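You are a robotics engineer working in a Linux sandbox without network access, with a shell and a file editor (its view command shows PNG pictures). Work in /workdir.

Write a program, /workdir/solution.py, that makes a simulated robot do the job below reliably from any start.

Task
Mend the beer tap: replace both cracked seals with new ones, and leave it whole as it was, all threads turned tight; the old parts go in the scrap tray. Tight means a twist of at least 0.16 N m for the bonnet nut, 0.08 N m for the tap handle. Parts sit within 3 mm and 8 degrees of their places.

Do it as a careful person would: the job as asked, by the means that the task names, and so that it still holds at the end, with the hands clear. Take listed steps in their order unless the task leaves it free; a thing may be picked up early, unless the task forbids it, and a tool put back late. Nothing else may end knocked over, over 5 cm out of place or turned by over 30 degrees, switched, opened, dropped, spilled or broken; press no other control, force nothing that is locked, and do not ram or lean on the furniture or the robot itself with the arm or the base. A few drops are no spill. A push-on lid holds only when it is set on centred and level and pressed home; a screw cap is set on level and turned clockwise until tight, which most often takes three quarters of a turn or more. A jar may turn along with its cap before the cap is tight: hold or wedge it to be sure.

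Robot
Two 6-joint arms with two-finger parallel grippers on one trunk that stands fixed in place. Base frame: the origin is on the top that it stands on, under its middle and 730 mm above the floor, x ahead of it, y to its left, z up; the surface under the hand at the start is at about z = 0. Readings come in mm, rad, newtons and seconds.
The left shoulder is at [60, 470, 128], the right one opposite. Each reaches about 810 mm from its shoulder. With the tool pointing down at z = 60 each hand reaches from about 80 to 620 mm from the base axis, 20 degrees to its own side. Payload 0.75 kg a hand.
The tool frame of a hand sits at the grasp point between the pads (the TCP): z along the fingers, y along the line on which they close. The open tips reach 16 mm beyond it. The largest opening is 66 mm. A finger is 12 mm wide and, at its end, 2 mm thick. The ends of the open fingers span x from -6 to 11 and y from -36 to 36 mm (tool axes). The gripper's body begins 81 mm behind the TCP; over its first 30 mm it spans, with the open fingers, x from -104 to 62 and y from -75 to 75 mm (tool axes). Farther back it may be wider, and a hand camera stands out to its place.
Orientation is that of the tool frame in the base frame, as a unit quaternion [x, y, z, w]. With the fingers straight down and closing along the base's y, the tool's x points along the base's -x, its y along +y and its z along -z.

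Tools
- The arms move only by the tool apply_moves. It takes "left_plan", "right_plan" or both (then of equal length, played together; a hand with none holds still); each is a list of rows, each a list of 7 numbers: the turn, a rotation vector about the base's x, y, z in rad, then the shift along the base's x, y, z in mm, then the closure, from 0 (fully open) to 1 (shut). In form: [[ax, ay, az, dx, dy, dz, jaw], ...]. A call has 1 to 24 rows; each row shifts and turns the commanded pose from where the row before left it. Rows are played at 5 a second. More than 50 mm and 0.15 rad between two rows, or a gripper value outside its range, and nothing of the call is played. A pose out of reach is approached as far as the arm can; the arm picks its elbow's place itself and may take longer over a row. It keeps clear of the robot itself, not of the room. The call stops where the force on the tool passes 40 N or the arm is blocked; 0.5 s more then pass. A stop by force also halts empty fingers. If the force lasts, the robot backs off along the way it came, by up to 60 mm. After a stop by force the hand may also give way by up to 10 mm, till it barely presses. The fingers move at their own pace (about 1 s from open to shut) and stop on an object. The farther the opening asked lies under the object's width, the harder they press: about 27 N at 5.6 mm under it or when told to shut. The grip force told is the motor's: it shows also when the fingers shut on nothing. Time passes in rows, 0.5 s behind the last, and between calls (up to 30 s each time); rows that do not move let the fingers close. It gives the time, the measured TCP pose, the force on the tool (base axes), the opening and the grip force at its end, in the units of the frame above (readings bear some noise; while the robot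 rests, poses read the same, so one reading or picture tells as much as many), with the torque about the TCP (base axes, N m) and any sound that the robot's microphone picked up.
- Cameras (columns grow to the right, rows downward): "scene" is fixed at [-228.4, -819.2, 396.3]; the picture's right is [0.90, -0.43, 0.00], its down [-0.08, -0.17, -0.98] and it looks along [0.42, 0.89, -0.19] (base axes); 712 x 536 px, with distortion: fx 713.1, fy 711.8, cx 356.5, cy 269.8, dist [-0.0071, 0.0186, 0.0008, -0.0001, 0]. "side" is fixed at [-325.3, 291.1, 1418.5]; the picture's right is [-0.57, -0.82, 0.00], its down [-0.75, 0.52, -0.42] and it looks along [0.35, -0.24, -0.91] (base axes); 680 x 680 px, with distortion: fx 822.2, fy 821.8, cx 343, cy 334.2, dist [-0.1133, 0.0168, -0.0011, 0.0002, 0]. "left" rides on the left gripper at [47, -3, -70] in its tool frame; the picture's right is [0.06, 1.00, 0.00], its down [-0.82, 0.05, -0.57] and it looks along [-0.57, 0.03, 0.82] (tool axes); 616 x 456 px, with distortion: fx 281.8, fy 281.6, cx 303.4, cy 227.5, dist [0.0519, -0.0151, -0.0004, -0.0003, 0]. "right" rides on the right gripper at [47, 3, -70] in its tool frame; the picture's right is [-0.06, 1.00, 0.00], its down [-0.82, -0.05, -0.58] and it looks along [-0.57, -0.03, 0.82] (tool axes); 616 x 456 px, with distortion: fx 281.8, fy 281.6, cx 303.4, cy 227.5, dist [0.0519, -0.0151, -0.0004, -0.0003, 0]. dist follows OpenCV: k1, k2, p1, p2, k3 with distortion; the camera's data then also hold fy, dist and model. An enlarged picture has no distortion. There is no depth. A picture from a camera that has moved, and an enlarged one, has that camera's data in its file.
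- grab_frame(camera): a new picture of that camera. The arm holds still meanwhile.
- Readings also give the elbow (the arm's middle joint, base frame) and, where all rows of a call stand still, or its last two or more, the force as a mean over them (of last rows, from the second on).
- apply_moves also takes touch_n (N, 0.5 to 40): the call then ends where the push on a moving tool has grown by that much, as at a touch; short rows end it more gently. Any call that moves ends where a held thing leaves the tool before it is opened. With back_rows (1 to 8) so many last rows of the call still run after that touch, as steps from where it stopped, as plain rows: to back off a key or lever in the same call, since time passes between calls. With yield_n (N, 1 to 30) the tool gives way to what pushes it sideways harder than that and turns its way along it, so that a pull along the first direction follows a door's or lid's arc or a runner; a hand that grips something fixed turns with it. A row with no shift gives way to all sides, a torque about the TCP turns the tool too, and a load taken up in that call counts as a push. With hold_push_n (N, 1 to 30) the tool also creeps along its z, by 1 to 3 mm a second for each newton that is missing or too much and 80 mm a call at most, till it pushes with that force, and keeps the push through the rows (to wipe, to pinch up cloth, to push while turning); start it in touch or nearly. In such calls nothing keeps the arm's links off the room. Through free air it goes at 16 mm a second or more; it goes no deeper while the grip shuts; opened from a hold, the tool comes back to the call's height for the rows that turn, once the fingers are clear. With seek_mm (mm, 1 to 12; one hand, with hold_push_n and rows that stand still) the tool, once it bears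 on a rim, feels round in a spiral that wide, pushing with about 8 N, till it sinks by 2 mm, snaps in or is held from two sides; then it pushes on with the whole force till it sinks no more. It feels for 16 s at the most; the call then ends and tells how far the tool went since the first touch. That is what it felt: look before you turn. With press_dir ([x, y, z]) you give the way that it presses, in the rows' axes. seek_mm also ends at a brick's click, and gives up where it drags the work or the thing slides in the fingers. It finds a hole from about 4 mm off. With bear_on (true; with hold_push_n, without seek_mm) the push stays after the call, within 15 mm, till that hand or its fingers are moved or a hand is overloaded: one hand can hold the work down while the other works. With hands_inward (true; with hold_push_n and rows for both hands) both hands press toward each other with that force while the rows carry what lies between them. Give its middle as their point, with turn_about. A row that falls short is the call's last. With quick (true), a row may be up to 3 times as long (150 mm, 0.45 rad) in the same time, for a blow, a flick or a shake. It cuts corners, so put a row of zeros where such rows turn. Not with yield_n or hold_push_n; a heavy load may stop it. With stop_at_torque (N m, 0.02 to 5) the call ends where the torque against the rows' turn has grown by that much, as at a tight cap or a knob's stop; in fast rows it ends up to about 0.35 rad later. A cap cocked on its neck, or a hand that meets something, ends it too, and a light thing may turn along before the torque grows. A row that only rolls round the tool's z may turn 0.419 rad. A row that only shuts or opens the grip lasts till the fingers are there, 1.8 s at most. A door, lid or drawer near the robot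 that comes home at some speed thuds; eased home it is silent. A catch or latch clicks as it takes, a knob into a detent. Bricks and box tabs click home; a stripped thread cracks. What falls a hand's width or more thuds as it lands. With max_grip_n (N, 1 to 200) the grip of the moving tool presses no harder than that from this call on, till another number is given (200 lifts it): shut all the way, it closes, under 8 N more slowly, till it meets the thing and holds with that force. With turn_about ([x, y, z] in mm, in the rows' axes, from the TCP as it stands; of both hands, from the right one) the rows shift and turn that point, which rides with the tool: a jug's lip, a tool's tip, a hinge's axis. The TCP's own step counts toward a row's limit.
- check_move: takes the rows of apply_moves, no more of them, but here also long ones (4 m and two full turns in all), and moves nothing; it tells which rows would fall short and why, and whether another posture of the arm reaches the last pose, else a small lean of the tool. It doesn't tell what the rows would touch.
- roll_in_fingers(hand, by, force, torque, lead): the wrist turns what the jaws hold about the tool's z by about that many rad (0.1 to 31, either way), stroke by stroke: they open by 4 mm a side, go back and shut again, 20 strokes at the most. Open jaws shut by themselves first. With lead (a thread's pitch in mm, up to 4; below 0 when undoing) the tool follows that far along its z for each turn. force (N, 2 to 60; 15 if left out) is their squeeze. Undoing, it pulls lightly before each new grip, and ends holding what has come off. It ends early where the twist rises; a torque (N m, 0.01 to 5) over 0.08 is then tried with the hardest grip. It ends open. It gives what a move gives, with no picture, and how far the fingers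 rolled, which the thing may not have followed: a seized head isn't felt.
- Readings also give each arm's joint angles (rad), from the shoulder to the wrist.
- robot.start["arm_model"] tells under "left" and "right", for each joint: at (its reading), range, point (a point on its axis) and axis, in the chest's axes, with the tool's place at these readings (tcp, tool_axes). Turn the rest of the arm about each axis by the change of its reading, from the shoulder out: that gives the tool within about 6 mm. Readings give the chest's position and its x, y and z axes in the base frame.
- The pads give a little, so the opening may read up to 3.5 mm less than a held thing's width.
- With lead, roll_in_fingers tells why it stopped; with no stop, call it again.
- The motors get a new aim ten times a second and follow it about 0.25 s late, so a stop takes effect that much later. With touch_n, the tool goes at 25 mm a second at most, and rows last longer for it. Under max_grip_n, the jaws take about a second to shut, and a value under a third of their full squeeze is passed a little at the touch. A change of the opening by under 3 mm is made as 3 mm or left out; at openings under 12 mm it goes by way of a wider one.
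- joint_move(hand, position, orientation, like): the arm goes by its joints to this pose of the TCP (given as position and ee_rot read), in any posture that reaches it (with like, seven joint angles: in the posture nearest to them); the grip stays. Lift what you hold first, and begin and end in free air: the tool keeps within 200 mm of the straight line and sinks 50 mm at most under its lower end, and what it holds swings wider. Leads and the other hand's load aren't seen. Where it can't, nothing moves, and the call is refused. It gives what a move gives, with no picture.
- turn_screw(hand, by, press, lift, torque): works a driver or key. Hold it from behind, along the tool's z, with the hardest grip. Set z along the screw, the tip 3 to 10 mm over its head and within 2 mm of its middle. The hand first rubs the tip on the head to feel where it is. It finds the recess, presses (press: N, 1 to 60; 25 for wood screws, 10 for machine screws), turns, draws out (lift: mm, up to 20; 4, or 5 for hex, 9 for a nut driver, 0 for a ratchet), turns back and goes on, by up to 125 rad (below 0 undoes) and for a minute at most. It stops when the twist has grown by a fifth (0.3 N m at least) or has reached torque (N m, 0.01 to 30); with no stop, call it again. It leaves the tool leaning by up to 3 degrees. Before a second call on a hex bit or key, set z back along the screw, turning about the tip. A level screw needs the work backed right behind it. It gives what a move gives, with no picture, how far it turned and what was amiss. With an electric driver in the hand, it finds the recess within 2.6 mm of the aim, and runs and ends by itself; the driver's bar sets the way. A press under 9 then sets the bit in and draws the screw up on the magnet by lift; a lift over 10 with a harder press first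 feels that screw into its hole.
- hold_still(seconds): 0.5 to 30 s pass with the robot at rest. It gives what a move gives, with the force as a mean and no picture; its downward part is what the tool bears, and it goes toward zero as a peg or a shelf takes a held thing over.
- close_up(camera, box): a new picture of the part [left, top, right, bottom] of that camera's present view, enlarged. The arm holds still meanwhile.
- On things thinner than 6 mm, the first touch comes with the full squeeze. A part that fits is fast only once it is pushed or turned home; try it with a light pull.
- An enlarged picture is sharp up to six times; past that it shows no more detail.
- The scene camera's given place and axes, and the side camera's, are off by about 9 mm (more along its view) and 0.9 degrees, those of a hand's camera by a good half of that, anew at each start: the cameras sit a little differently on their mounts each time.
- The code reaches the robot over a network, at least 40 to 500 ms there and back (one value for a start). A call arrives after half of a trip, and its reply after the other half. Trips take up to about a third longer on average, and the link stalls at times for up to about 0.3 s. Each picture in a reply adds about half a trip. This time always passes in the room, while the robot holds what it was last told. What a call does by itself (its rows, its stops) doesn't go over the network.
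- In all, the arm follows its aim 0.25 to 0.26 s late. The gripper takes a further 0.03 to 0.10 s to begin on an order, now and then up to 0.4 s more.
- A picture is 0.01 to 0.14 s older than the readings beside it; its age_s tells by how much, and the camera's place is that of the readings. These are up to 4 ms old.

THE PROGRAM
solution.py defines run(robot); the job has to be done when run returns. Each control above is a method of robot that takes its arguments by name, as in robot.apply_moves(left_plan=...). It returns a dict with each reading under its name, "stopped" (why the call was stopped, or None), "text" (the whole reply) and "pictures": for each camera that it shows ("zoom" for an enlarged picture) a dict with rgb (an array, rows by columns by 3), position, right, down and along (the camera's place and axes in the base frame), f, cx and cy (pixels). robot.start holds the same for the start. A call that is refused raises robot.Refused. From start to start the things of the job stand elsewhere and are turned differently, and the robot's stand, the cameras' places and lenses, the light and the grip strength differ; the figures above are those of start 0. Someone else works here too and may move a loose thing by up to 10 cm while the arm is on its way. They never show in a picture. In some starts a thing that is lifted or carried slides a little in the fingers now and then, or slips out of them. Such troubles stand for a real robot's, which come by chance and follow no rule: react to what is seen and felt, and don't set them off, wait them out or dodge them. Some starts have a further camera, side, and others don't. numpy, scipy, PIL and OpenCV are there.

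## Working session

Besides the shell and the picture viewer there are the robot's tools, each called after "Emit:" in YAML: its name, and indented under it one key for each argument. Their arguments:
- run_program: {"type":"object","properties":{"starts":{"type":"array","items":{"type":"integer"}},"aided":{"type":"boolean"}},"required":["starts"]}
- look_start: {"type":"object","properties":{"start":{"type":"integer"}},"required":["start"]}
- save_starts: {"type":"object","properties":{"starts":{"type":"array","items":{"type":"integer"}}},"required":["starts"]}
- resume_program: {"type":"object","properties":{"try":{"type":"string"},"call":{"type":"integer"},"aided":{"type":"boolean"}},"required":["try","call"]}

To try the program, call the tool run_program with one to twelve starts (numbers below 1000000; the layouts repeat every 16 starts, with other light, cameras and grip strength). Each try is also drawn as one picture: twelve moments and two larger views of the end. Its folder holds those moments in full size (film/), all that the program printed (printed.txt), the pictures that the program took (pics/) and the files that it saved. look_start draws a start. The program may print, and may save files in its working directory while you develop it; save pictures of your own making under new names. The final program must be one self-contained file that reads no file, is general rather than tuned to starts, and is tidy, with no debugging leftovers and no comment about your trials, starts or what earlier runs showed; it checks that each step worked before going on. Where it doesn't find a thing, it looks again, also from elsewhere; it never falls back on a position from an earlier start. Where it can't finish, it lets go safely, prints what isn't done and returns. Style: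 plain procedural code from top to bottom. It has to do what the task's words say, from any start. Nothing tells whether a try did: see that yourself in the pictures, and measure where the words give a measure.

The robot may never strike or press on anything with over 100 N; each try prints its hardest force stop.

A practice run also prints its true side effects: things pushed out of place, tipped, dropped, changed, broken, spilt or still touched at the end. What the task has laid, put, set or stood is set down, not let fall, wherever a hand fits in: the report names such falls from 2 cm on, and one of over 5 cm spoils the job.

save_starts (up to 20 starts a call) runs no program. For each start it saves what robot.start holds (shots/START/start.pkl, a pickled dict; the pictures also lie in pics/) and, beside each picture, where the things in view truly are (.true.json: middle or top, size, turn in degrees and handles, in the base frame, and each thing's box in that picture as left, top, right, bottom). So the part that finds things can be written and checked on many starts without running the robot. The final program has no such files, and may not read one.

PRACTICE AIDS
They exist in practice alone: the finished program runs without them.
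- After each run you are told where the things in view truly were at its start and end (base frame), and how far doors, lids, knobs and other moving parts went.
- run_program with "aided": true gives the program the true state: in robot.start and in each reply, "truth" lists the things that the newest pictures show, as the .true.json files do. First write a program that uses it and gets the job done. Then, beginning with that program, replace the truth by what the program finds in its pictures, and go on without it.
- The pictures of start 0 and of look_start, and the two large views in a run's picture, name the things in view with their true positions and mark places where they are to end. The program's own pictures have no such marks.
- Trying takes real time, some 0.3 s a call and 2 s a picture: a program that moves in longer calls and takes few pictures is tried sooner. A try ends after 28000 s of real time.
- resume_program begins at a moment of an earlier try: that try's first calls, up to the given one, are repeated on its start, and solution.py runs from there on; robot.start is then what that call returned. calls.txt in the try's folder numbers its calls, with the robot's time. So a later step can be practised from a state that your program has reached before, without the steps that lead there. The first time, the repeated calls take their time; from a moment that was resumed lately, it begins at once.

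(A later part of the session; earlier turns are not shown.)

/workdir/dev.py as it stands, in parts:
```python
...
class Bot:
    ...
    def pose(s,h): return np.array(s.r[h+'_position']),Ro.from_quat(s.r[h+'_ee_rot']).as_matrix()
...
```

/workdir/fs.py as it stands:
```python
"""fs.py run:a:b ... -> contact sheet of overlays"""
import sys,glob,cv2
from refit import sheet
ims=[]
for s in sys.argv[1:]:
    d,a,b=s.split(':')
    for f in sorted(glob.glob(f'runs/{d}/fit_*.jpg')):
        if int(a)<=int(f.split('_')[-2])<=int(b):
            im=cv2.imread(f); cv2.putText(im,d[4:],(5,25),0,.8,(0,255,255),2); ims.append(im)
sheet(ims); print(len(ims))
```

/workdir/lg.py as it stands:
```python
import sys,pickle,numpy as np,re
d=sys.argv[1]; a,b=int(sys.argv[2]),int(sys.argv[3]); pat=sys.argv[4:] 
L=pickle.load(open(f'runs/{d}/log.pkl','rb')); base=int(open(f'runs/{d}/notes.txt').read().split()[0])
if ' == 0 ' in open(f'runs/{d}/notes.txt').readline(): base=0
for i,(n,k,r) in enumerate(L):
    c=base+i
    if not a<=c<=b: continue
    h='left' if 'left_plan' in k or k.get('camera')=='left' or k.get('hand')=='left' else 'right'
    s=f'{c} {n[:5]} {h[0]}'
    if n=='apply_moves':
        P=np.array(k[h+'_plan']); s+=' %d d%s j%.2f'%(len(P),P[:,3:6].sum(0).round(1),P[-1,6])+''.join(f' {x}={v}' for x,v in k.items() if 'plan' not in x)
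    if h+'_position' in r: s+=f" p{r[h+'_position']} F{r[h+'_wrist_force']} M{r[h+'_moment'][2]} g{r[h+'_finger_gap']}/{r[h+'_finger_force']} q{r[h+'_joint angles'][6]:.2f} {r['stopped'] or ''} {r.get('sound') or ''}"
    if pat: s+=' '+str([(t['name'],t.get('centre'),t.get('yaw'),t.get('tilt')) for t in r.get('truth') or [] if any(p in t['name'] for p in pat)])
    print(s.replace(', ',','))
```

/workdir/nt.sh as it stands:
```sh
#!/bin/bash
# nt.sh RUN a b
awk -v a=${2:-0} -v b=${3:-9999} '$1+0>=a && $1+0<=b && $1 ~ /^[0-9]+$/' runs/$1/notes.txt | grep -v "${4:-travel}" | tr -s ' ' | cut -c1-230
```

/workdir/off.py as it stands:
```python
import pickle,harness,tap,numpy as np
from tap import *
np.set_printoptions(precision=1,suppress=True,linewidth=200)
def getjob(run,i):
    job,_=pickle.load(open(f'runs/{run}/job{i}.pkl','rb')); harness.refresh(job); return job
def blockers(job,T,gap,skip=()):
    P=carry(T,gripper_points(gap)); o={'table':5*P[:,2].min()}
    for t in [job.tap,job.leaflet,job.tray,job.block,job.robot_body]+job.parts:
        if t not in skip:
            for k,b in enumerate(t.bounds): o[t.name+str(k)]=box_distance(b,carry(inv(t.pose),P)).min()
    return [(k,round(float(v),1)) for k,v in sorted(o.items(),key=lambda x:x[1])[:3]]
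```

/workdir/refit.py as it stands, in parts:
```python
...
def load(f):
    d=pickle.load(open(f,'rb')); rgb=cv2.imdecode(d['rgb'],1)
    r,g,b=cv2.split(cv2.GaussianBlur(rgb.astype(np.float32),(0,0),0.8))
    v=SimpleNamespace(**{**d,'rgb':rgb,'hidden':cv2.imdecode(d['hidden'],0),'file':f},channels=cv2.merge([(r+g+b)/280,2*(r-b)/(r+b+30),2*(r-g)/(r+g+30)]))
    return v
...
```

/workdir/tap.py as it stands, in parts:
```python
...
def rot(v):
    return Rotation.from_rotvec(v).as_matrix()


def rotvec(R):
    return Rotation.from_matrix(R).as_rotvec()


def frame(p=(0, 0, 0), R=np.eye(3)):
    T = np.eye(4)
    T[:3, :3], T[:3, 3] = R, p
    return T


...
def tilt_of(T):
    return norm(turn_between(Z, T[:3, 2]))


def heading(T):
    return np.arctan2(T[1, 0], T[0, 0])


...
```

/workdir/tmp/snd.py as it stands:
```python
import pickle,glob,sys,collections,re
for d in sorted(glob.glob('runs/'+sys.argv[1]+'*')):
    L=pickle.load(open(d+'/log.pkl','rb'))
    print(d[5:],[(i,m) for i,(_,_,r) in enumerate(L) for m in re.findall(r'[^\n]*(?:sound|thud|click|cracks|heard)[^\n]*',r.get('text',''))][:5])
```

Emit:
run_program:
  starts: [85,99,112,113,115,116,117,121,122,123,125,127]
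  aided: true

```text
start 85: the program ran to its end; ended at 1245 s after 696 calls; force stops 0; side effects: none; picture: runs/083_start85/film.png
truly, at the start (base frame, mm): new seal middle [271.0, 112.0, 5.0], turned -19.0 degrees; tap lever middle [225.0, 0.0, 109.0], turned -90.0 degrees; new seal middle [298.0, 213.0, 5.0], turned 154.0 degrees; bonnet nut middle [225.0, 0.0, 103.0], turned -90.0 degrees; tap handle middle [225.0, 0.0, 175.0], turned -90.0 degrees; tap scrap top [134.0, -193.0, 4.0], turned -110.0 degrees; leaflet middle [479.0, 95.0, 133.0], turned -97.0 degrees; spares block middle [157.0, 235.0, 8.0], turned -96.0 degrees; scrap tray middle [134.0, -193.0, 13.0], turned -110.0 degrees
truly, at the end (base frame, mm): new seal middle [224.0, 0.0, 93.0], turned -72.0 degrees; tap lever middle [224.0, 0.0, 109.0], turned -89.0 degrees; new seal middle [225.0, 0.0, 113.0], turned 155.0 degrees; bonnet nut middle [225.0, 0.0, 103.0], turned 124.0 degrees; tap handle middle [224.0, 0.0, 175.0], turned 79.0 degrees; cracked seal middle [129.0, -214.0, 9.0], turned -43.0 degrees; cracked seal middle [139.0, -177.0, 9.0], turned -96.0 degrees; tap scrap top [134.0, -193.0, 4.0], turned -110.0 degrees; spares block middle [157.0, 235.0, 8.0], turned -96.0 degrees; scrap tray middle [134.0, -193.0, 13.0], turned -110.0 degrees; leaflet middle [479.0, 95.0, 133.0], turned -97.0 degrees
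done 696

start 99: the program ran to its end; ended at 1657 s after 898 calls; force stops 0; side effects: none; picture: runs/083_start99/film.png
truly, at the start (base frame, mm): new seal middle [317.0, 185.0, 5.0], turned 43.0 degrees; tap lever middle [175.0, 0.0, 109.0], turned -90.0 degrees; new seal middle [81.0, 6.0, 5.0], turned -64.0 degrees; bonnet nut middle [175.0, 0.0, 103.0], turned -90.0 degrees; tap handle middle [175.0, 0.0, 175.0], turned -90.0 degrees; tap scrap top [175.0, -274.0, 4.0], turned -107.0 degrees; leaflet middle [469.0, 99.0, 133.0], turned -90.0 degrees; spares block middle [215.0, 199.0, 8.0], turned -106.0 degrees; scrap tray middle [175.0, -274.0, 13.0], turned -107.0 degrees
truly, at the end (base frame, mm): new seal middle [175.0, -1.0, 93.0], turned 112.0 degrees; tap lever middle [174.0, -1.0, 109.0], turned -89.0 degrees; new seal middle [175.0, -1.0, 113.0], turned -147.0 degrees; bonnet nut middle [175.0, 0.0, 103.0], turned 110.0 degrees; tap handle middle [174.0, -1.0, 175.0], turned 65.0 degrees; cracked seal middle [171.0, -297.0, 9.0], turned -42.0 degrees; cracked seal middle [181.0, -262.0, 9.0], turned -94.0 degrees; tap scrap top [175.0, -274.0, 4.0], turned -107.0 degrees; scrap tray middle [175.0, -274.0, 13.0], turned -107.0 degrees; spares block middle [214.0, 200.0, 8.0], turned -106.0 degrees; leaflet middle [472.0, 98.0, 133.0], turned -91.0 degrees
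done 898
472  upper new seal hasn't followed the finger | 593  upper new seal can't be found

start 112: the program ran to its end; ended at 1211 s after 658 calls; force stops 0; side effects: none; picture: runs/083_start112/film.png
truly, at the start (base frame, mm): new seal middle [105.0, 112.0, 5.0], turned 77.0 degrees; tap lever middle [125.0, -50.0, 109.0], turned -90.0 degrees; new seal middle [159.0, -115.0, 11.0], turned -80.0 degrees; bonnet nut middle [125.0, -50.0, 103.0], turned -90.0 degrees; tap handle middle [125.0, -50.0, 175.0], turned -90.0 degrees; tap scrap top [77.0, -318.0, 4.0], turned -82.0 degrees; scrap tray middle [77.0, -318.0, 13.0], turned -82.0 degrees; spares block middle [196.0, 199.0, 8.0], turned -78.0 degrees
truly, at the end (base frame, mm): new seal middle [125.0, -51.0, 93.0], turned 157.0 degrees; tap lever middle [125.0, -50.0, 109.0], turned -91.0 degrees; new seal middle [125.0, -50.0, 113.0], turned -144.0 degrees; bonnet nut middle [125.0, -50.0, 103.0], turned 113.0 degrees; tap handle middle [125.0, -50.0, 175.0], turned 73.0 degrees; cracked seal middle [66.0, -341.0, 9.0], turned -29.0 degrees; cracked seal middle [74.0, -300.0, 9.0], turned -87.0 degrees; tap scrap top [77.0, -318.0, 4.0], turned -82.0 degrees; scrap tray middle [77.0, -318.0, 13.0], turned -82.0 degrees; spares block middle [196.0, 199.0, 8.0], turned -78.0 degrees; leaflet middle [359.0, 35.0, 133.0], turned -89.0 degrees
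done 658

start 113: the program ran to its end; ended at 1053 s after 647 calls; force stops 1, the hardest at 46 N; side effects: none; picture: runs/083_start113/film.png
truly, at the start (base frame, mm): new seal middle [215.0, 105.0, 5.0], turned 67.0 degrees; tap lever middle [125.0, 0.0, 109.0], turned -90.0 degrees; new seal middle [203.0, -21.0, 13.0], turned -179.0 degrees; bonnet nut middle [125.0, 0.0, 103.0], turned -90.0 degrees; tap handle middle [125.0, 0.0, 175.0], turned -90.0 degrees; tap scrap top [190.0, -241.0, 4.0], turned -59.0 degrees; leaflet middle [411.0, 43.0, 133.0], turned -89.0 degrees; scrap tray middle [190.0, -241.0, 13.0], turned -59.0 degrees; spares block middle [201.0, 243.0, 8.0], turned -68.0 degrees
truly, at the end (base frame, mm): new seal middle [125.0, -1.0, 93.0], turned 156.0 degrees; tap lever middle [125.0, -1.0, 109.0], turned -90.0 degrees; new seal middle [125.0, 0.0, 113.0], turned -155.0 degrees; bonnet nut middle [125.0, 0.0, 103.0], turned 91.0 degrees; tap handle middle [125.0, -1.0, 175.0], turned 70.0 degrees; cracked seal middle [207.0, -252.0, 9.0], turned -88.0 degrees; cracked seal middle [178.0, -226.0, 9.0], turned -86.0 degrees; tap scrap top [190.0, -241.0, 4.0], turned -59.0 degrees; spares block middle [201.0, 243.0, 8.0], turned -68.0 degrees; scrap tray middle [190.0, -241.0, 13.0], turned -59.0 degrees; leaflet middle [411.0, 43.0, 133.0], turned -89.0 degrees
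done 647
423  right arm was stopped on its way: stopped in row 15 (right hand): the force on the tool passed its limit at 46 N (the readings are from after the stop); the commanded pose is now the measured one

start 115: the program ran to its end; ended at 1447 s after 726 calls; force stops 0; side effects: none; picture: runs/083_start115/film.png
truly, at the start (base frame, mm): new seal middle [317.0, 185.0, 5.0], turned 43.0 degrees; tap lever middle [175.0, 0.0, 109.0], turned -90.0 degrees; new seal middle [81.0, 6.0, 5.0], turned -64.0 degrees; bonnet nut middle [175.0, 0.0, 103.0], turned -90.0 degrees; tap handle middle [175.0, 0.0, 175.0], turned -90.0 degrees; tap scrap top [175.0, -274.0, 4.0], turned -107.0 degrees; leaflet middle [469.0, 99.0, 133.0], turned -90.0 degrees; spares block middle [215.0, 199.0, 8.0], turned -106.0 degrees; scrap tray middle [175.0, -274.0, 13.0], turned -107.0 degrees
truly, at the end (base frame, mm): new seal middle [175.0, -1.0, 93.0], turned 126.0 degrees; tap lever middle [174.0, 0.0, 109.0], turned -89.0 degrees; new seal middle [175.0, -1.0, 113.0], turned -20.0 degrees; bonnet nut middle [175.0, 0.0, 103.0], turned 100.0 degrees; tap handle middle [174.0, 0.0, 175.0], turned 57.0 degrees; cracked seal middle [172.0, -297.0, 9.0], turned -14.0 degrees; cracked seal middle [182.0, -261.0, 9.0], turned -106.0 degrees; tap scrap top [175.0, -274.0, 4.0], turned -107.0 degrees; scrap tray middle [175.0, -274.0, 13.0], turned -107.0 degrees; spares block middle [215.0, 199.0, 8.0], turned -106.0 degrees; leaflet middle [469.0, 99.0, 133.0], turned -90.0 degrees
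done 726
459  left hand can't get at the upper new seal

start 116: the program ran to its end; ended at 1136 s after 617 calls; force stops 0; side effects: none; picture: runs/083_start116/film.png
truly, at the start (base frame, mm): new seal middle [279.0, 222.0, 5.0], turned -170.0 degrees; tap lever middle [175.0, -50.0, 109.0], turned -90.0 degrees; new seal middle [255.0, 141.0, 5.0], turned -134.0 degrees; bonnet nut middle [175.0, -50.0, 103.0], turned -90.0 degrees; tap handle middle [175.0, -50.0, 175.0], turned -90.0 degrees; tap scrap top [128.0, -266.0, 4.0], turned -89.0 degrees; leaflet middle [409.0, -106.0, 133.0], turned -88.0 degrees; spares block middle [174.0, 163.0, 8.0], turned -92.0 degrees; scrap tray middle [128.0, -266.0, 13.0], turned -89.0 degrees
truly, at the end (base frame, mm): new seal middle [175.0, -51.0, 113.0], turned -88.0 degrees; tap lever middle [175.0, -51.0, 109.0], turned -92.0 degrees; new seal middle [175.0, -51.0, 93.0], turned -24.0 degrees; bonnet nut middle [175.0, -50.0, 103.0], turned 66.0 degrees; tap handle middle [175.0, -51.0, 175.0], turned 75.0 degrees; cracked seal middle [133.0, -283.0, 9.0], turned -53.0 degrees; tap scrap top [128.0, -266.0, 4.0], turned -89.0 degrees; scrap tray middle [128.0, -266.0, 13.0], turned -89.0 degrees; spares block middle [174.0, 163.0, 8.0], turned -92.0 degrees; leaflet middle [409.0, -106.0, 133.0], turned -88.0 degrees
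done 617

start 117: the program ran to its end; ended at 1216 s after 704 calls; force stops 0; side effects: none; picture: runs/083_start117/film.png
truly, at the start (base frame, mm): new seal middle [271.0, 112.0, 5.0], turned -19.0 degrees; tap lever middle [225.0, 0.0, 109.0], turned -90.0 degrees; new seal middle [298.0, 213.0, 5.0], turned 154.0 degrees; bonnet nut middle [225.0, 0.0, 103.0], turned -90.0 degrees; tap handle middle [225.0, 0.0, 175.0], turned -90.0 degrees; tap scrap top [134.0, -193.0, 4.0], turned -110.0 degrees; leaflet middle [479.0, 95.0, 133.0], turned -97.0 degrees; spares block middle [157.0, 235.0, 8.0], turned -96.0 degrees; scrap tray middle [134.0, -193.0, 13.0], turned -110.0 degrees
truly, at the end (base frame, mm): new seal middle [226.0, 0.0, 93.0], turned -75.0 degrees; tap lever middle [226.0, 0.0, 109.0], turned -91.0 degrees; new seal middle [225.0, 0.0, 113.0], turned 149.0 degrees; bonnet nut middle [225.0, 0.0, 103.0], turned 98.0 degrees; tap handle middle [226.0, 0.0, 175.0], turned -58.0 degrees; cracked seal middle [129.0, -212.0, 9.0], turned -31.0 degrees; cracked seal middle [140.0, -178.0, 9.0], turned -88.0 degrees; tap scrap top [134.0, -193.0, 4.0], turned -110.0 degrees; spares block middle [157.0, 235.0, 8.0], turned -96.0 degrees; scrap tray middle [134.0, -193.0, 13.0], turned -110.0 degrees; leaflet middle [479.0, 95.0, 133.0], turned -97.0 degrees
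done 704
646  tap handle isn't on the tap

start 121: the program ran to its end; ended at 1111 s after 662 calls; force stops 0; side effects: none; picture: runs/083_start121/film.png
truly, at the start (base frame, mm): new seal middle [261.0, 200.0, 5.0], turned -57.0 degrees; tap lever middle [175.0, -50.0, 109.0], turned -90.0 degrees; new seal middle [258.0, -23.0, 13.0], turned 24.0 degrees; bonnet nut middle [175.0, -50.0, 103.0], turned -90.0 degrees; tap handle middle [175.0, -50.0, 175.0], turned -90.0 degrees; tap scrap top [217.0, -260.0, 4.0], turned -80.0 degrees; leaflet middle [426.0, -15.0, 133.0], turned -84.0 degrees; scrap tray middle [217.0, -260.0, 13.0], turned -80.0 degrees; spares block middle [120.0, 61.0, 8.0], turned -115.0 degrees
truly, at the end (base frame, mm): new seal middle [176.0, -51.0, 113.0], turned 25.0 degrees; tap lever middle [176.0, -51.0, 109.0], turned -89.0 degrees; new seal middle [176.0, -50.0, 93.0], turned 169.0 degrees; bonnet nut middle [175.0, -50.0, 103.0], turned 88.0 degrees; tap handle middle [176.0, -51.0, 175.0], turned 80.0 degrees; cracked seal middle [222.0, -280.0, 9.0], turned -174.0 degrees; cracked seal middle [215.0, -242.0, 9.0], turned -107.0 degrees; tap scrap top [217.0, -260.0, 4.0], turned -81.0 degrees; scrap tray middle [217.0, -260.0, 13.0], turned -81.0 degrees; spares block middle [120.0, 61.0, 8.0], turned -115.0 degrees; leaflet middle [426.0, -15.0, 133.0], turned -84.0 degrees
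done 662
496  bonnet nut has slipped out of the fingers

start 122: the program ran to its end; ended at 1209 s after 639 calls; force stops 0; side effects: none; picture: runs/083_start122/film.png
truly, at the start (base frame, mm): new seal middle [354.0, 111.0, 11.0], turned 109.0 degrees; tap lever middle [275.0, 50.0, 109.0], turned -90.0 degrees; new seal middle [145.0, 49.0, 5.0], turned -161.0 degrees; bonnet nut middle [275.0, 50.0, 103.0], turned -90.0 degrees; tap handle middle [275.0, 50.0, 175.0], turned -90.0 degrees; tap scrap top [275.0, -164.0, 4.0], turned -58.0 degrees; spares block middle [238.0, 242.0, 8.0], turned -58.0 degrees; leaflet middle [542.0, 112.0, 133.0], turned -93.0 degrees; narrow segment middle [313.0, -743.0, 13.0], turned -98.0 degrees; narrow segment middle [208.0, -747.0, 13.0], turned -79.0 degrees; scrap tray middle [275.0, -164.0, 13.0], turned -58.0 degrees
truly, at the end (base frame, mm): new seal middle [275.0, 50.0, 113.0], turned 28.0 degrees; tap lever middle [275.0, 50.0, 109.0], turned -92.0 degrees; new seal middle [275.0, 50.0, 93.0], turned 148.0 degrees; bonnet nut middle [275.0, 50.0, 103.0], turned 108.0 degrees; tap handle middle [275.0, 50.0, 175.0], turned 63.0 degrees; cracked seal middle [291.0, -181.0, 9.0], turned -37.0 degrees; cracked seal middle [272.0, -147.0, 9.0], turned -7.0 degrees; tap scrap top [275.0, -164.0, 4.0], turned -58.0 degrees; spares block middle [238.0, 242.0, 8.0], turned -58.0 degrees; scrap tray middle [275.0, -164.0, 13.0], turned -58.0 degrees; leaflet middle [542.0, 112.0, 133.0], turned -93.0 degrees; narrow segment middle [208.0, -747.0, 13.0], turned -79.0 degrees
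done 639

start 123: the program ran to its end; ended at 1144 s after 690 calls; force stops 0; side effects: none; picture: runs/083_start123/film.png
truly, at the start (base frame, mm): new seal middle [213.0, 148.0, 5.0], turned 74.0 degrees; tap lever middle [175.0, 50.0, 109.0], turned -90.0 degrees; new seal middle [285.0, 82.0, 5.0], turned -149.0 degrees; bonnet nut middle [175.0, 50.0, 103.0], turned -90.0 degrees; tap handle middle [175.0, 50.0, 175.0], turned -90.0 degrees; tap scrap top [136.0, -222.0, 4.0], turned -96.0 degrees; leaflet middle [418.0, 44.0, 133.0], turned -90.0 degrees; spares block middle [108.0, 143.0, 8.0], turned -126.0 degrees; scrap tray middle [136.0, -222.0, 13.0], turned -96.0 degrees
truly, at the end (base frame, mm): new seal middle [174.0, 51.0, 93.0], turned 112.0 degrees; tap lever middle [174.0, 50.0, 109.0], turned -90.0 degrees; new seal middle [174.0, 50.0, 113.0], turned 152.0 degrees; bonnet nut middle [175.0, 50.0, 103.0], turned 102.0 degrees; tap handle middle [174.0, 51.0, 175.0], turned 56.0 degrees; cracked seal middle [138.0, -202.0, 9.0], turned 15.0 degrees; tap scrap top [136.0, -222.0, 4.0], turned -96.0 degrees; scrap tray middle [136.0, -222.0, 13.0], turned -96.0 degrees; spares block middle [108.0, 143.0, 8.0], turned -126.0 degrees; leaflet middle [418.0, 44.0, 133.0], turned -90.0 degrees; narrow segment middle [213.0, -743.0, 13.0], turned -98.0 degrees; narrow segment middle [108.0, -747.0, 13.0], turned -79.0 degrees
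done 690

start 125: the program ran to its end; ended at 1205 s after 750 calls; force stops 0; side effects: none; picture: runs/083_start125/film.png
truly, at the start (base frame, mm): new seal middle [186.0, 164.0, 5.0], turned -20.0 degrees; tap lever middle [275.0, 50.0, 109.0], turned -90.0 degrees; new seal middle [345.0, 120.0, 9.0], turned -162.0 degrees; bonnet nut middle [275.0, 50.0, 103.0], turned -90.0 degrees; tap handle middle [275.0, 50.0, 175.0], turned -90.0 degrees; tap scrap top [302.0, -168.0, 4.0], turned -119.0 degrees; spares block middle [333.0, 279.0, 8.0], turned -77.0 degrees; leaflet middle [543.0, 39.0, 133.0], turned -80.0 degrees; narrow segment middle [313.0, -743.0, 13.0], turned -98.0 degrees; narrow segment middle [208.0, -747.0, 13.0], turned -79.0 degrees; scrap tray middle [302.0, -168.0, 13.0], turned -119.0 degrees
truly, at the end (base frame, mm): new seal middle [275.0, 51.0, 93.0], turned -23.0 degrees; tap lever middle [274.0, 50.0, 109.0], turned -92.0 degrees; new seal middle [274.0, 50.0, 113.0], turned 115.0 degrees; bonnet nut middle [275.0, 50.0, 103.0], turned 112.0 degrees; tap handle middle [274.0, 50.0, 175.0], turned 67.0 degrees; cracked seal middle [275.0, -177.0, 9.0], turned -180.0 degrees; cracked seal middle [312.0, -151.0, 9.0], turned 10.0 degrees; tap scrap top [302.0, -168.0, 4.0], turned -119.0 degrees; spares block middle [333.0, 279.0, 8.0], turned -77.0 degrees; scrap tray middle [302.0, -168.0, 13.0], turned -119.0 degrees; narrow segment middle [208.0, -747.0, 13.0], turned -79.0 degrees
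done 750

start 127: the program ran to its end; ended at 1287 s after 763 calls; force stops 0; side effects: none; picture: runs/083_start127/film.png
truly, at the start (base frame, mm): new seal middle [218.0, 147.0, 5.0], turned 113.0 degrees; tap lever middle [175.0, 50.0, 109.0], turned -90.0 degrees; new seal middle [136.0, 98.0, 11.0], turned -112.0 degrees; bonnet nut middle [175.0, 50.0, 103.0], turned -90.0 degrees; tap handle middle [175.0, 50.0, 175.0], turned -90.0 degrees; tap scrap top [201.0, -168.0, 4.0], turned -80.0 degrees; leaflet middle [452.0, 132.0, 133.0], turned -82.0 degrees; spares block middle [247.0, 243.0, 8.0], turned -81.0 degrees; narrow segment middle [213.0, -743.0, 13.0], turned -98.0 degrees
truly, at the end (base frame, mm): new seal middle [175.0, 51.0, 93.0], turned -157.0 degrees; tap lever middle [175.0, 51.0, 109.0], turned -90.0 degrees; new seal middle [175.0, 51.0, 113.0], turned -163.0 degrees; bonnet nut middle [175.0, 50.0, 103.0], turned 105.0 degrees; tap handle middle [175.0, 51.0, 175.0], turned 75.0 degrees; cracked seal middle [202.0, -184.0, 9.0], turned -151.0 degrees; cracked seal middle [197.0, -150.0, 9.0], turned 4.0 degrees; tap scrap top [201.0, -168.0, 4.0], turned -80.0 degrees; spares block middle [247.0, 243.0, 8.0], turned -81.0 degrees; scrap tray middle [201.0, -168.0, 13.0], turned -80.0 degrees; leaflet middle [452.0, 132.0, 133.0], turned -82.0 degrees; narrow segment middle [213.0, -743.0, 13.0], turned -98.0 degrees; narrow segment middle [108.0, -747.0, 13.0], turned -79.0 degrees
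done 763
```

```bash
cd /workdir; ./nt.sh 083_start113 395 450 'down' | cut -c1-200; python lg.py 083_start113 420 426 | cut -c1-200; echo;  ./nt.sh 083_start99 440 660 'down|settled| tap ' | cut -c1-170
```

```text
398 ERR lever [-0.0 -0.3 -0.1] tool [-0.3 -0.0 0.1]
398 settled 10 [0.1 0.4 0.1] lag [0.8 1.1 5.5] [-1.7 -0.3 0.1] elbow 0.92 [0.2 -0.1 0.1]
418 tap left 0.82 324 [-0.3 0.3 0.7] [-0.1 -0.1 -0.1]
420 part lever 0.81 [0.2 -0.1 -1.0] [-0.9 0.1 0.0]
420 TRUTH [(w seal,124,0,93,157,0),( lever,125,0,110,-96,1),(w seal,203,-21,13,-179,0),(et nut,248,-164,20,-134,0),(handle,110,-135,35,-172,0)]
420 == 9 fit the upper new seal
420 ready? right 17.74
420 TAKE right upper new seal
421 grip 18.04 [0.0 24.0 -0.0 -0.0]
421 travel left [230.0 360.0 200.0] via [188.8 200.0] merit 0.00
422 travel right [207.8 -15.0 59.4] via [195.3 104.4] merit -0.85
423 STOP right stopped in row 15 (right hand): the force on the tool passed its limit at 46 N (the readings are from after the stop); the commanded pose is now the measured one
423 TROUBLE the right arm was stopped on its way: stopped in row 15 (right hand): the force on the tool passed its limit at 46 N (the readings are from after the stop); the commanded pose is now the m
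425 FIND upper new seal
426 travel right [244.1 -15.0 72.5] via [143.5 72.5] merit 0.00
429 loose upper new seal 0.72 [205.4 -16.4 7.9] 1 67563544553244000000000000
429 ready? right 14.63
429 TAKE right upper new seal
430 grip 14.93 [4.1 15.5 -0.0 -15.0]
430 travel right [212.1 -18.2 60.5] via [72.6 60.5] merit 0.00
433 tap right 0.94 138 [-4.5 -2.6 0.4] [-0.1 -0.4 0.5]
435 loose upper new seal 0.89 [202.6 -20.1 7.3] 0 8
439 settled 1 [-1.0 -0.9 -0.8] lag [-0.2 -0.6 -10.1] [0.0 0.5 -0.0] elbow 1.27 [-0.7 0.7 0.2]
441 part upper new seal 0.68 [-0.1 0.7 0.5] [-0.1 0.4 -0.0]
442 settled 0 [0.2 -0.4 -0.4] lag [-0.1 -0.7 -10.3] [-0.1 0.5 -0.0] elbow 1.27 [-0.3 0.1 -0.1]
444 STOP right stopped in row 2 (right hand): the held thing left the tool; the commanded pose is now the measured one
448 pinch 21.40 20.80 3.33 -1.82
448 gap 20.80
420 close l
421 apply r 2 d[0. 0. 0.] j0.24 max_grip_n=200 p[221.8,-359.6,197.1] F[0.3,0.2,1.4] M0.0 g50.2/0.1 q0.51  
422 apply l 17 d[105.3 358.1   2.4] j0.70 p[236.3,362.8,206.3] F[7.6,-4.6,3.8] M0.02 g20.5/0.0 q0.55  
423 apply r 15 d[ -22.2  345.  -135.8] j0.24 p[202.3,-14.7,95.2] F[-3.7,-5.9,-1.8] M-0.11 g50.2/0.0 q0.92 stopped in row 15 (right hand): the force on the tool passed its limit at 46 N (the readings a
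424 apply r 2 d[0. 0. 0.] j0.06 max_grip_n=200 p[202.5,-14.4,95.3] F[1.8,2.8,1.2] M0.09 g61.7/0.1 q0.92  
425 apply r 5 d[ 1.5  1.2 58.1] j0.06 p[203.9,-11.6,142.5] F[0.5,2.2,-5.9] M-0.14 g61.7/0.1 q0.99  
426 apply r 2 d[0. 0. 0.] j0.00 max_grip_n=200 p[204.1,-11.2,145.3] F[7.9,14.4,1.0] M0.11 g65.7/0.0 q0.99  

441 tap left 0.94 386 [-0.4 -0.2 0.3] [0.1 -0.1 -0.1]
443 part lever 0.82 [0.2 0.7 -1.7] [-0.2 -0.1 0.0]
443 TRUTH [(w seal,175,-1,93,114,0),( lever,175,0,110,-95,0),(w seal,81,6,5,-64,0),(et nut,264,-121,20,-123,0),(handle,176,-120,35,-175,0)]
443 == 9 fit the upper new seal
443 ready? left inf
443 HOOK left False
444 grip 6.91 [0.0 -8.0 0.0 0.0]
444 travel left [86.5 53.6 58.5] via [193.5 193.5] merit 0.00
447 tap left 0.84 156 [-1.6 3.2 0.5] [-0.5 1.4 -0.5]
449 loose upper new seal 0.86 [84.1 19.8 0.6] 2 8
452 settled 0 [0.2 -1.9 -4.1] lag [2.0 0.7 3.1] [-1.2 -0.2 -0.1] elbow 1.51 [0.8 0.4 -0.1]
454 part upper new seal 0.70 [0.5 0.2 0.2] [-0.0 0.3 0.0]
458 settled 3 [0.4 -0.2 0.2] lag [3.4 0.3 0.3] [-0.5 -0.1 0.1] elbow 1.50 [0.3 -0.1 0.1]
458 down 10 [-0.4 0.2 9.8] 0.00
459 down 7 [0.5 1.0 4.5] -2.60
460 down 5.50 [0.3 1.8 4.1] -3.30
461 down 4.00 [0.3 2.1 3.3] -1.70
462 down 2.50 [0.2 1.8 1.6] -1.10
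463 down 1.00 [0.3 1.5 0.2] -0.20
470 tap left 0.87 163 [-0.2 0.3 1.6] [-0.1 0.2 -0.1]
472 loose upper new seal 0.38 [104.8 8.7 7.2] 30 03000032030000300000000003
472 TROUBLE the upper new seal hasn't followed the finger
474 FIND upper new seal
475 travel left [84.6 44.0 114.5] via [147.5 147.5 147.5] merit 0.00
478 tap left 0.78 130 [1.6 -0.8 -0.4] [0.5 -0.4 0.5]
480 loose upper new seal 0.00 [84.6 44.0 -0.0] 0 0
480 travel left [50.0 170.0 335.0] via [115.2 159.1 335.0] merit 0.00
483 travel left [140.0 170.0 335.0] via [331.7 335.0] merit 0.00
486 travel left [230.0 170.0 335.0] via [336.9 335.0] merit 0.00
489 travel left [320.0 170.0 335.0] via [337.7 335.0] merit 0.00
492 travel left [230.0 360.0 200.0] via [340.9 200.0] merit -5.26
493 travel right [50.0 -170.0 335.0] via [202.7 335.0] merit 0.00
496 travel right [140.0 -170.0 335.0] via [338.7 335.0] merit 0.00
499 travel right [230.0 -170.0 335.0] via [338.8 335.0] merit 0.00
502 travel right [320.0 -170.0 335.0] via [340.1 335.0] merit 0.00
505 tap left 0.59 88 [1.5 -0.9 -0.8] [0.2 -0.5 0.1]
505 tap left 0.63 93 [3.4 -5.4 -2.8] [0.7 -0.3 0.4]
505 tap left 0.86 373 [3.8 -3.5 -0.9] [0.5 -1.0 0.3]
505 tap left 0.89 199 [2.4 -1.8 -1.2] [-0.0 -0.3 -0.0]
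505 tap left 0.00 0 [-0.0 -0.0 -0.0] [0.0 0.0 0.0]
505 tap left 0.00 0 [-0.0 -0.0 -0.0] [0.0 0.0 0.0]
505 tap right 0.88 57 [-0.1 1.7 -0.8] [-0.0 0.2 0.9]
505 tap right 0.97 62 [1.5 4.5 -2.6] [-0.6 -0.2 1.8]
505 tap right 0.93 314 [-5.4 1.4 -0.7] [0.8 0.1 0.5]
505 tap right 0.90 306 [-3.4 -0.9 1.1] [1.2 0.0 -0.2]
505 tap right 1.00 45 [-0.3 0.7 0.6] [0.6 0.2 -0.2]
505 tap right 1.00 45 [-0.3 0.2 0.8] [0.6 0.2 -0.2]
505 spot [353.2 21.5 8.0]
506 travel right [230.0 -360.0 200.0] via [341.1 200.0] merit 0.00
507 travel left [353.2 21.5 64.5] via [195.1 64.5] merit 0.00
510 loose upper new seal 0.42 [365.5 -22.1 9.3] 32 00000300400000000000000004
510 spot [162.6 -281.0 8.0]
511 travel left [230.0 360.0 200.0] via [64.4 200.0] merit 0.00
512 travel right [162.6 -281.0 64.5] via [201.0 64.5] merit 0.00
515 loose upper new seal 0.25 [173.2 -284.5 10.4] 30 00000002200000000000000000
515 spot [169.3 -241.3 8.0]
516 travel right [169.3 -241.3 64.5] via [69.0 64.5] merit 0.00
519 loose upper new seal 0.24 [183.3 -246.0 8.8] 29 00000000200000000000000000
519 travel right [230.0 -360.0 200.0] via [64.9 200.0] merit 0.00
520 travel left [50.0 170.0 335.0] via [197.4 335.0] merit 0.00
523 travel left [140.0 170.0 335.0] via [335.8 335.0] merit 0.00
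526 travel left [230.0 170.0 335.0] via [336.4 335.0] merit 0.00
529 travel left [320.0 170.0 335.0] via [336.1 335.0] merit 0.00
532 travel left [230.0 360.0 200.0] via [339.4 311.6 200.0] merit -3.70
533 travel right [50.0 -170.0 335.0] via [202.0 335.0] merit 0.00
536 travel right [140.0 -170.0 335.0] via [339.2 335.0] merit 0.00
539 travel right [230.0 -170.0 335.0] via [339.6 335.0] merit 0.00
542 travel right [320.0 -170.0 335.0] via [339.2 335.0] merit 0.00
545 tap left 0.92 348 [-2.4 -0.0 -0.8] [0.6 1.3 0.0]
545 tap left 0.95 409 [1.3 -1.6 0.9] [-0.1 -0.6 0.1]
545 tap left 0.76 302 [1.4 -0.6 -0.2] [0.0 -0.6 -0.2]
545 tap left 0.75 165 [-0.1 0.4 -0.1] [0.0 -0.5 -0.0]
545 tap right 0.93 401 [2.7 -1.3 -1.6] [-2.1 -0.7 -0.3]
545 tap right 0.91 394 [-1.9 2.5 0.4] [0.7 0.6 0.2]
545 tap right 0.94 408 [-2.0 0.2 1.7] [0.9 0.1 -0.0]
545 tap right 1.00 121 [-0.6 0.4 0.0] [0.7 -0.1 0.3]
545 spot [166.8 -283.9 8.0]
546 travel right [166.8 -283.9 64.5] via [342.7 64.5] merit 0.00
549 loose upper new seal 0.29 [171.8 -283.1 10.4] 29 00000002020000000000000000
549 spot [179.0 -248.7 8.0]
550 travel right [179.0 -248.7 64.5] via [65.7 64.5] merit 0.00
553 loose upper new seal 0.00 [176.0 -244.3 -1.7] 2 00000000000000000000000000
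553 travel right [230.0 -360.0 200.0] via [64.2 200.0] merit 0.00
554 travel left [50.0 170.0 335.0] via [198.6 335.0] merit 0.00
557 travel left [140.0 170.0 335.0] via [334.8 335.0] merit 0.00
560 travel left [230.0 170.0 335.0] via [335.1 335.0] merit 0.00
563 travel left [320.0 170.0 335.0] via [336.5 335.0] merit 0.00
566 travel left [230.0 360.0 200.0] via [338.8 200.0] merit 0.00
567 travel right [50.0 -170.0 335.0] via [200.4 335.0] merit 0.00
570 travel right [140.0 -170.0 335.0] via [365.0 365.0] merit 0.00
573 travel right [230.0 -170.0 335.0] via [338.8 335.0] merit 0.00
576 travel right [320.0 -170.0 335.0] via [338.8 335.0] merit 0.00
579 tap left 1.00 31 [-2.2 0.3 -1.2] [0.3 1.4 0.0]
579 tap left 1.00 31 [-1.9 0.0 -1.6] [0.3 1.5 0.2]
579 tap left 0.00 0 [0.0 -0.0 -0.0] [0.0 0.0 0.0]
579 tap left 0.00 0 [0.0 -0.0 -0.0] [0.0 0.0 0.0]
579 tap left 0.00 0 [-0.0 -0.0 -0.0] [0.0 0.0 0.0]
579 tap left 0.00 0 [-0.0 -0.0 -0.0] [0.0 0.0 0.0]
579 tap left 0.00 0 [0.0 -0.0 -0.0] [0.0 0.0 0.0]
579 tap left 0.00 0 [0.0 -0.0 -0.0] [0.0 0.0 0.0]
579 tap right 0.00 0 [0.0 0.0 -0.0] [0.0 0.0 0.0]
579 tap right 0.00 0 [0.0 0.0 -0.0] [0.0 0.0 0.0]
579 tap right 0.00 0 [0.0 0.0 -0.0] [0.0 0.0 0.0]
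579 tap right 0.00 0 [0.0 0.0 -0.0] [0.0 0.0 0.0]
579 tap right 0.00 0 [-0.0 0.0 -0.0] [0.0 0.0 0.0]
579 tap right 0.00 0 [-0.0 0.0 -0.0] [0.0 0.0 0.0]
579 tap right 0.00 0 [-0.0 0.0 -0.0] [0.0 0.0 0.0]
579 tap right 0.00 0 [-0.0 0.0 -0.0] [0.0 0.0 0.0]
579 spot [365.1 271.6 8.0]
580 travel right [230.0 -360.0 200.0] via [342.1 200.0] merit 0.00
581 travel left [365.1 271.6 64.5] via [196.7 64.5] merit 0.00
584 loose upper new seal 0.37 [372.7 228.0 7.8] 28 03000302300000000000000004
584 spot [401.0 332.4 8.0]
585 travel left [401.0 332.4 64.5] via [91.6 91.6] merit 0.00
588 loose upper new seal 0.37 [369.6 297.9 7.7] 35 00033230000000000000003300
588 spot [165.6 -277.4 8.0]
589 travel left [230.0 360.0 200.0] via [62.6 200.0] merit 0.00
590 travel right [165.6 -277.4 64.5] via [200.3 64.5] merit 0.00
593 loose upper new seal 0.28 [172.1 -282.7 10.1] 28 00000002200000000000000000
593 TROUBLE the upper new seal can't be found
595 FIND upper new seal
595 travel right [230.0 -360.0 200.0] via [115.4 200.0] merit 0.00
596 travel left [50.0 170.0 335.0] via [195.9 335.0] merit 0.00
599 travel left [140.0 170.0 335.0] via [334.4 335.0] merit 0.00
602 travel left [230.0 170.0 335.0] via [334.3 335.0] merit 0.00
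605 travel left [320.0 170.0 335.0] via [336.8 335.0] merit 0.00
608 travel left [230.0 360.0 200.0] via [337.5 200.0] merit 0.00
609 travel right [50.0 -170.0 335.0] via [200.2 335.0] merit 0.00
612 travel right [140.0 -170.0 335.0] via [337.5 335.0] merit 0.00
615 travel right [230.0 -170.0 335.0] via [338.9 335.0] merit 0.00
618 travel right [320.0 -170.0 335.0] via [340.6 335.0] merit 0.00
621 tap left 0.54 72 [-2.3 0.8 -0.7] [0.1 1.4 0.0]
621 tap left 0.33 80 [5.4 -0.3 2.3] [-2.3 -2.8 1.0]
621 tap left 0.80 341 [-2.1 1.0 0.7] [-0.1 0.7 0.2]
621 tap left 0.90 265 [2.3 -0.0 0.1] [-0.0 -0.3 -0.1]
621 tap left 1.00 36 [0.7 0.1 -0.1] [0.1 -0.3 0.0]
621 tap left 1.00 36 [0.7 0.0 -0.3] [0.1 -0.3 -0.0]
621 tap right 0.99 83 [2.8 -2.2 -1.9] [-2.1 -1.0 -0.5]
621 tap right 0.94 339 [-1.2 1.4 0.5] [0.9 0.7 -0.1]
621 tap right 0.97 228 [-1.2 -0.5 -0.3] [1.1 0.3 0.2]
621 tap right 0.00 0 [0.0 0.0 -0.0] [0.0 0.0 0.0]
621 tap right 0.00 0 [0.0 0.0 -0.0] [0.0 0.0 0.0]
621 spot [346.4 26.6 8.0]
622 travel right [230.0 -360.0 200.0] via [339.9 200.0] merit 0.00
623 travel left [346.4 26.6 64.5] via [198.0 64.5] merit 0.00
626 loose upper new seal 0.00 [346.4 26.6 0.0] 0 0
626 spot [181.7 -240.1 8.0]
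627 travel left [230.0 360.0 200.0] via [64.6 200.0] merit 0.00
628 travel right [181.7 -240.1 64.5] via [203.2 64.5] merit 0.00
631 loose upper new seal 0.00 [186.5 -242.6 1.7] 1 00000000000000000000000000
631 spot [164.3 -282.5 8.0]
632 travel right [164.3 -282.5 64.5] via [69.4 64.5] merit 0.00
635 loose upper new seal 0.25 [171.5 -284.0 9.6] 30 00000002000000000000000000
635 spot [203.4 208.1 8.0]
636 travel right [230.0 -360.0 200.0] via [66.0 200.0] merit 0.00
637 travel left [203.4 208.1 64.5] via [196.6 64.5] merit 0.00
640 loose upper new seal 0.77 [198.0 211.2 8.1] 3 77223334344332000000000000
640 ready? left 14.34
640 TAKE left upper new seal
641 grip 14.04 [0.0 0.0 -0.0 -0.0]
641 travel left [200.9 211.2 68.9] via [69.6 68.9] merit 0.00
644 loose upper new seal 0.79 [198.1 211.0 14.7] 3 77753445454447200000000030
648 settled 1 [-0.8 -0.9 -0.3] lag [1.8 -0.2 0.3] [-0.3 -0.0 0.2] elbow 2.03 [-0.0 0.2 0.2]
650 part upper new seal 0.66 [0.1 -0.4 0.1] [0.1 0.1 -0.0]
654 settled 3 [0.3 -0.4 1.1] lag [1.5 -0.7 0.2] [-0.3 -0.3 0.2] elbow 2.04 [0.0 -0.1 -0.1]
659 pinch 21.40 20.00 2.93 -2.10
```

```bash
cd /workdir && cat > tmp/c1.py <<'E'
from off import *
L=pickle.load(open('runs/083_start113/log.pkl','rb'))
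job=getjob('083_start113',9); h=job.hands[1]
print('tap',job.tap.pose[:3,3],'seal',job.new[1].pose[:3,3],tilt_of(job.new[1].pose),'shift',h.shift,np.degrees(rotvec(h.twist)),'lag',h.lag, 'leaflet',job.leaflet.pose[:3,3],np.degrees(heading(job.leaflet.pose)))
print(L[423][2]['text'][:900])
P=np.array(L[423][1]['right_plan']); T=h.aim.copy()
for r in P:
    T=frame(T[:3,3]+r[3:6],rot(r[:3])@T[:3,:3]); Tt=frame(T[:3,3]+h.shift-h.lag[:3],h.twist@T[:3,:3])
    print(T[:3,3],blockers(job,Tt,50,[]))
print(L[422][2]['left_position'])
E
./py tmp/c1.py; ls runs/083_start113/film; sed -n '423,425p' runs/083_start113/calls.txt; python tmp/snd.py 083 | cut -c1-200; python fs.py 083_start99:449:480 083_start99:640:640
```

```text
tap [124.6   3.8   0. ] seal [199.1 -15.    7.4] 5.00171572779395e-13 shift [ 5.2 -1.3 -1.8] [-1.9 -0.6 -2.1] lag [ 1.3  0.9  1.3  0.  -0.  -0. ] leaflet [315.  40.   0.] 0.0
t: 689.2
left_position: [235.8, 363.1, 205.9]
left_ee_rot: [-0.007, 1.0, -0.008, 0.003]
left_wrist_force: [1.4, -0.8, 1.1]
left_moment: [0.04, -0.07, -0.01]
left_finger_gap: 20.5
left_finger_force: 0.1
left_joint angles: [0.538, -0.517, 0.0, 2.129, 0.01, 1.517, 0.552]
left_elbow: [-23.0, 520.1, 418.0]
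right_position: [202.3, -14.7, 95.2]
right_ee_rot: [-0.048, 0.974, 0.043, -0.215]
right_wrist_force: [-3.7, -5.9, -1.8]
right_moment: [0.27, -0.09, -0.11]
right_finger_gap: 50.2
right_finger_force: 0.0
right_joint angles: [1.098, 0.548, 0.0, 1.283, 0.421, 1.47, 0.922]
right_elbow: [155.0, -286.0, 353.1]
right joints allow a turn about the tool's z of: [2.094, -3.84]
chest position: [0.2, -0.0, 127.9]
chest axes: [[1.0, 0.0, 0.0], [0.0, 1.0, 0.0], [0.0, 0.0, 1.0]]
stops so far: 1, the hardest at 46 N
stopped in row 15 (right hand): the force on the tool passed its limit at 46 N (the readings
[ 226.2 -357.8  204.1] [('robot7', 105.8), ('scrap tray1', 163.9), ('scrap tray4', 166.1)]
[ 226.2 -357.8  204.1] [('robot7', 105.8), ('scrap tray1', 163.9), ('scrap tray4', 166.1)]
[ 223.7 -319.5  194.1] [('robot7', 110.4), ('scrap tray1', 150.4), ('scrap tray3', 156.1)]
[ 221.2 -281.2  184.1] [('robot7', 123.7), ('scrap tray1', 140.2), ('scrap tray3', 142.6)]
[ 218.8 -242.8  174.1] [('bonnet nut0', 122.3), ('scrap tray1', 130.4), ('scrap tray3', 130.6)]
[ 216.3 -204.5  164. ] [('bonnet nut0', 106.5), ('leaflet0', 115.4), ('scrap tray3', 120.3)]
[ 213.8 -166.1  154. ] [('bonnet nut0', 97.1), ('leaflet0', 104.5), ('tap handle0', 106.6)]
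[ 211.4 -127.8  144. ] [('bonnet nut0', 87.2), ('tap1', 90.1), ('leaflet0', 94.6)]
[208.9 -89.5 134. ] [('tap1', 53.8), ('tap3', 68.2), ('lever0', 79.7)]
[206.4 -51.1 124. ] [('tap1', 28.5), ('tap3', 40.7), ('tap4', 63.8)]
[204.  -12.8 114. ] [('tap1', 18.2), ('tap3', 29.7), ('tap4', 56.2)]
[204.  -12.8 114. ] [('tap1', 18.2), ('tap3', 29.7), ('tap4', 56.2)]
[204.  -12.8  91.1] [('tap1', 6.6), ('tap3', 14.5), ('lever0', 47.6)]
[204.  -12.8  68.3] [('tap1', 6.6), ('tap3', 14.2), ('upper new seal0', 34.2)]
[204.  -12.8  68.3] [('tap1', 6.6), ('tap3', 14.2), ('upper new seal0', 34.2)]
[236.3, 362.8, 206.3]
00_0s.png
01_39s.png
02_105s.png
03_133s.png
04_189s.png
05_263s.png
06_363s.png
07_501s.png
08_689s.png
09_806s.png
10_944s.png
11_1053s.png
423 689.2 s apply_moves
424 690.5 s apply_moves
425 692.1 s apply_moves
083_start112 []
083_start113 []
083_start115 []
083_start116 []
083_start117 []
083_start121 []
083_start122 []
083_start123 []
083_start125 []
083_start127 []
083_start85 []
083_start99 [(609, 'heard: thud')]
7
```

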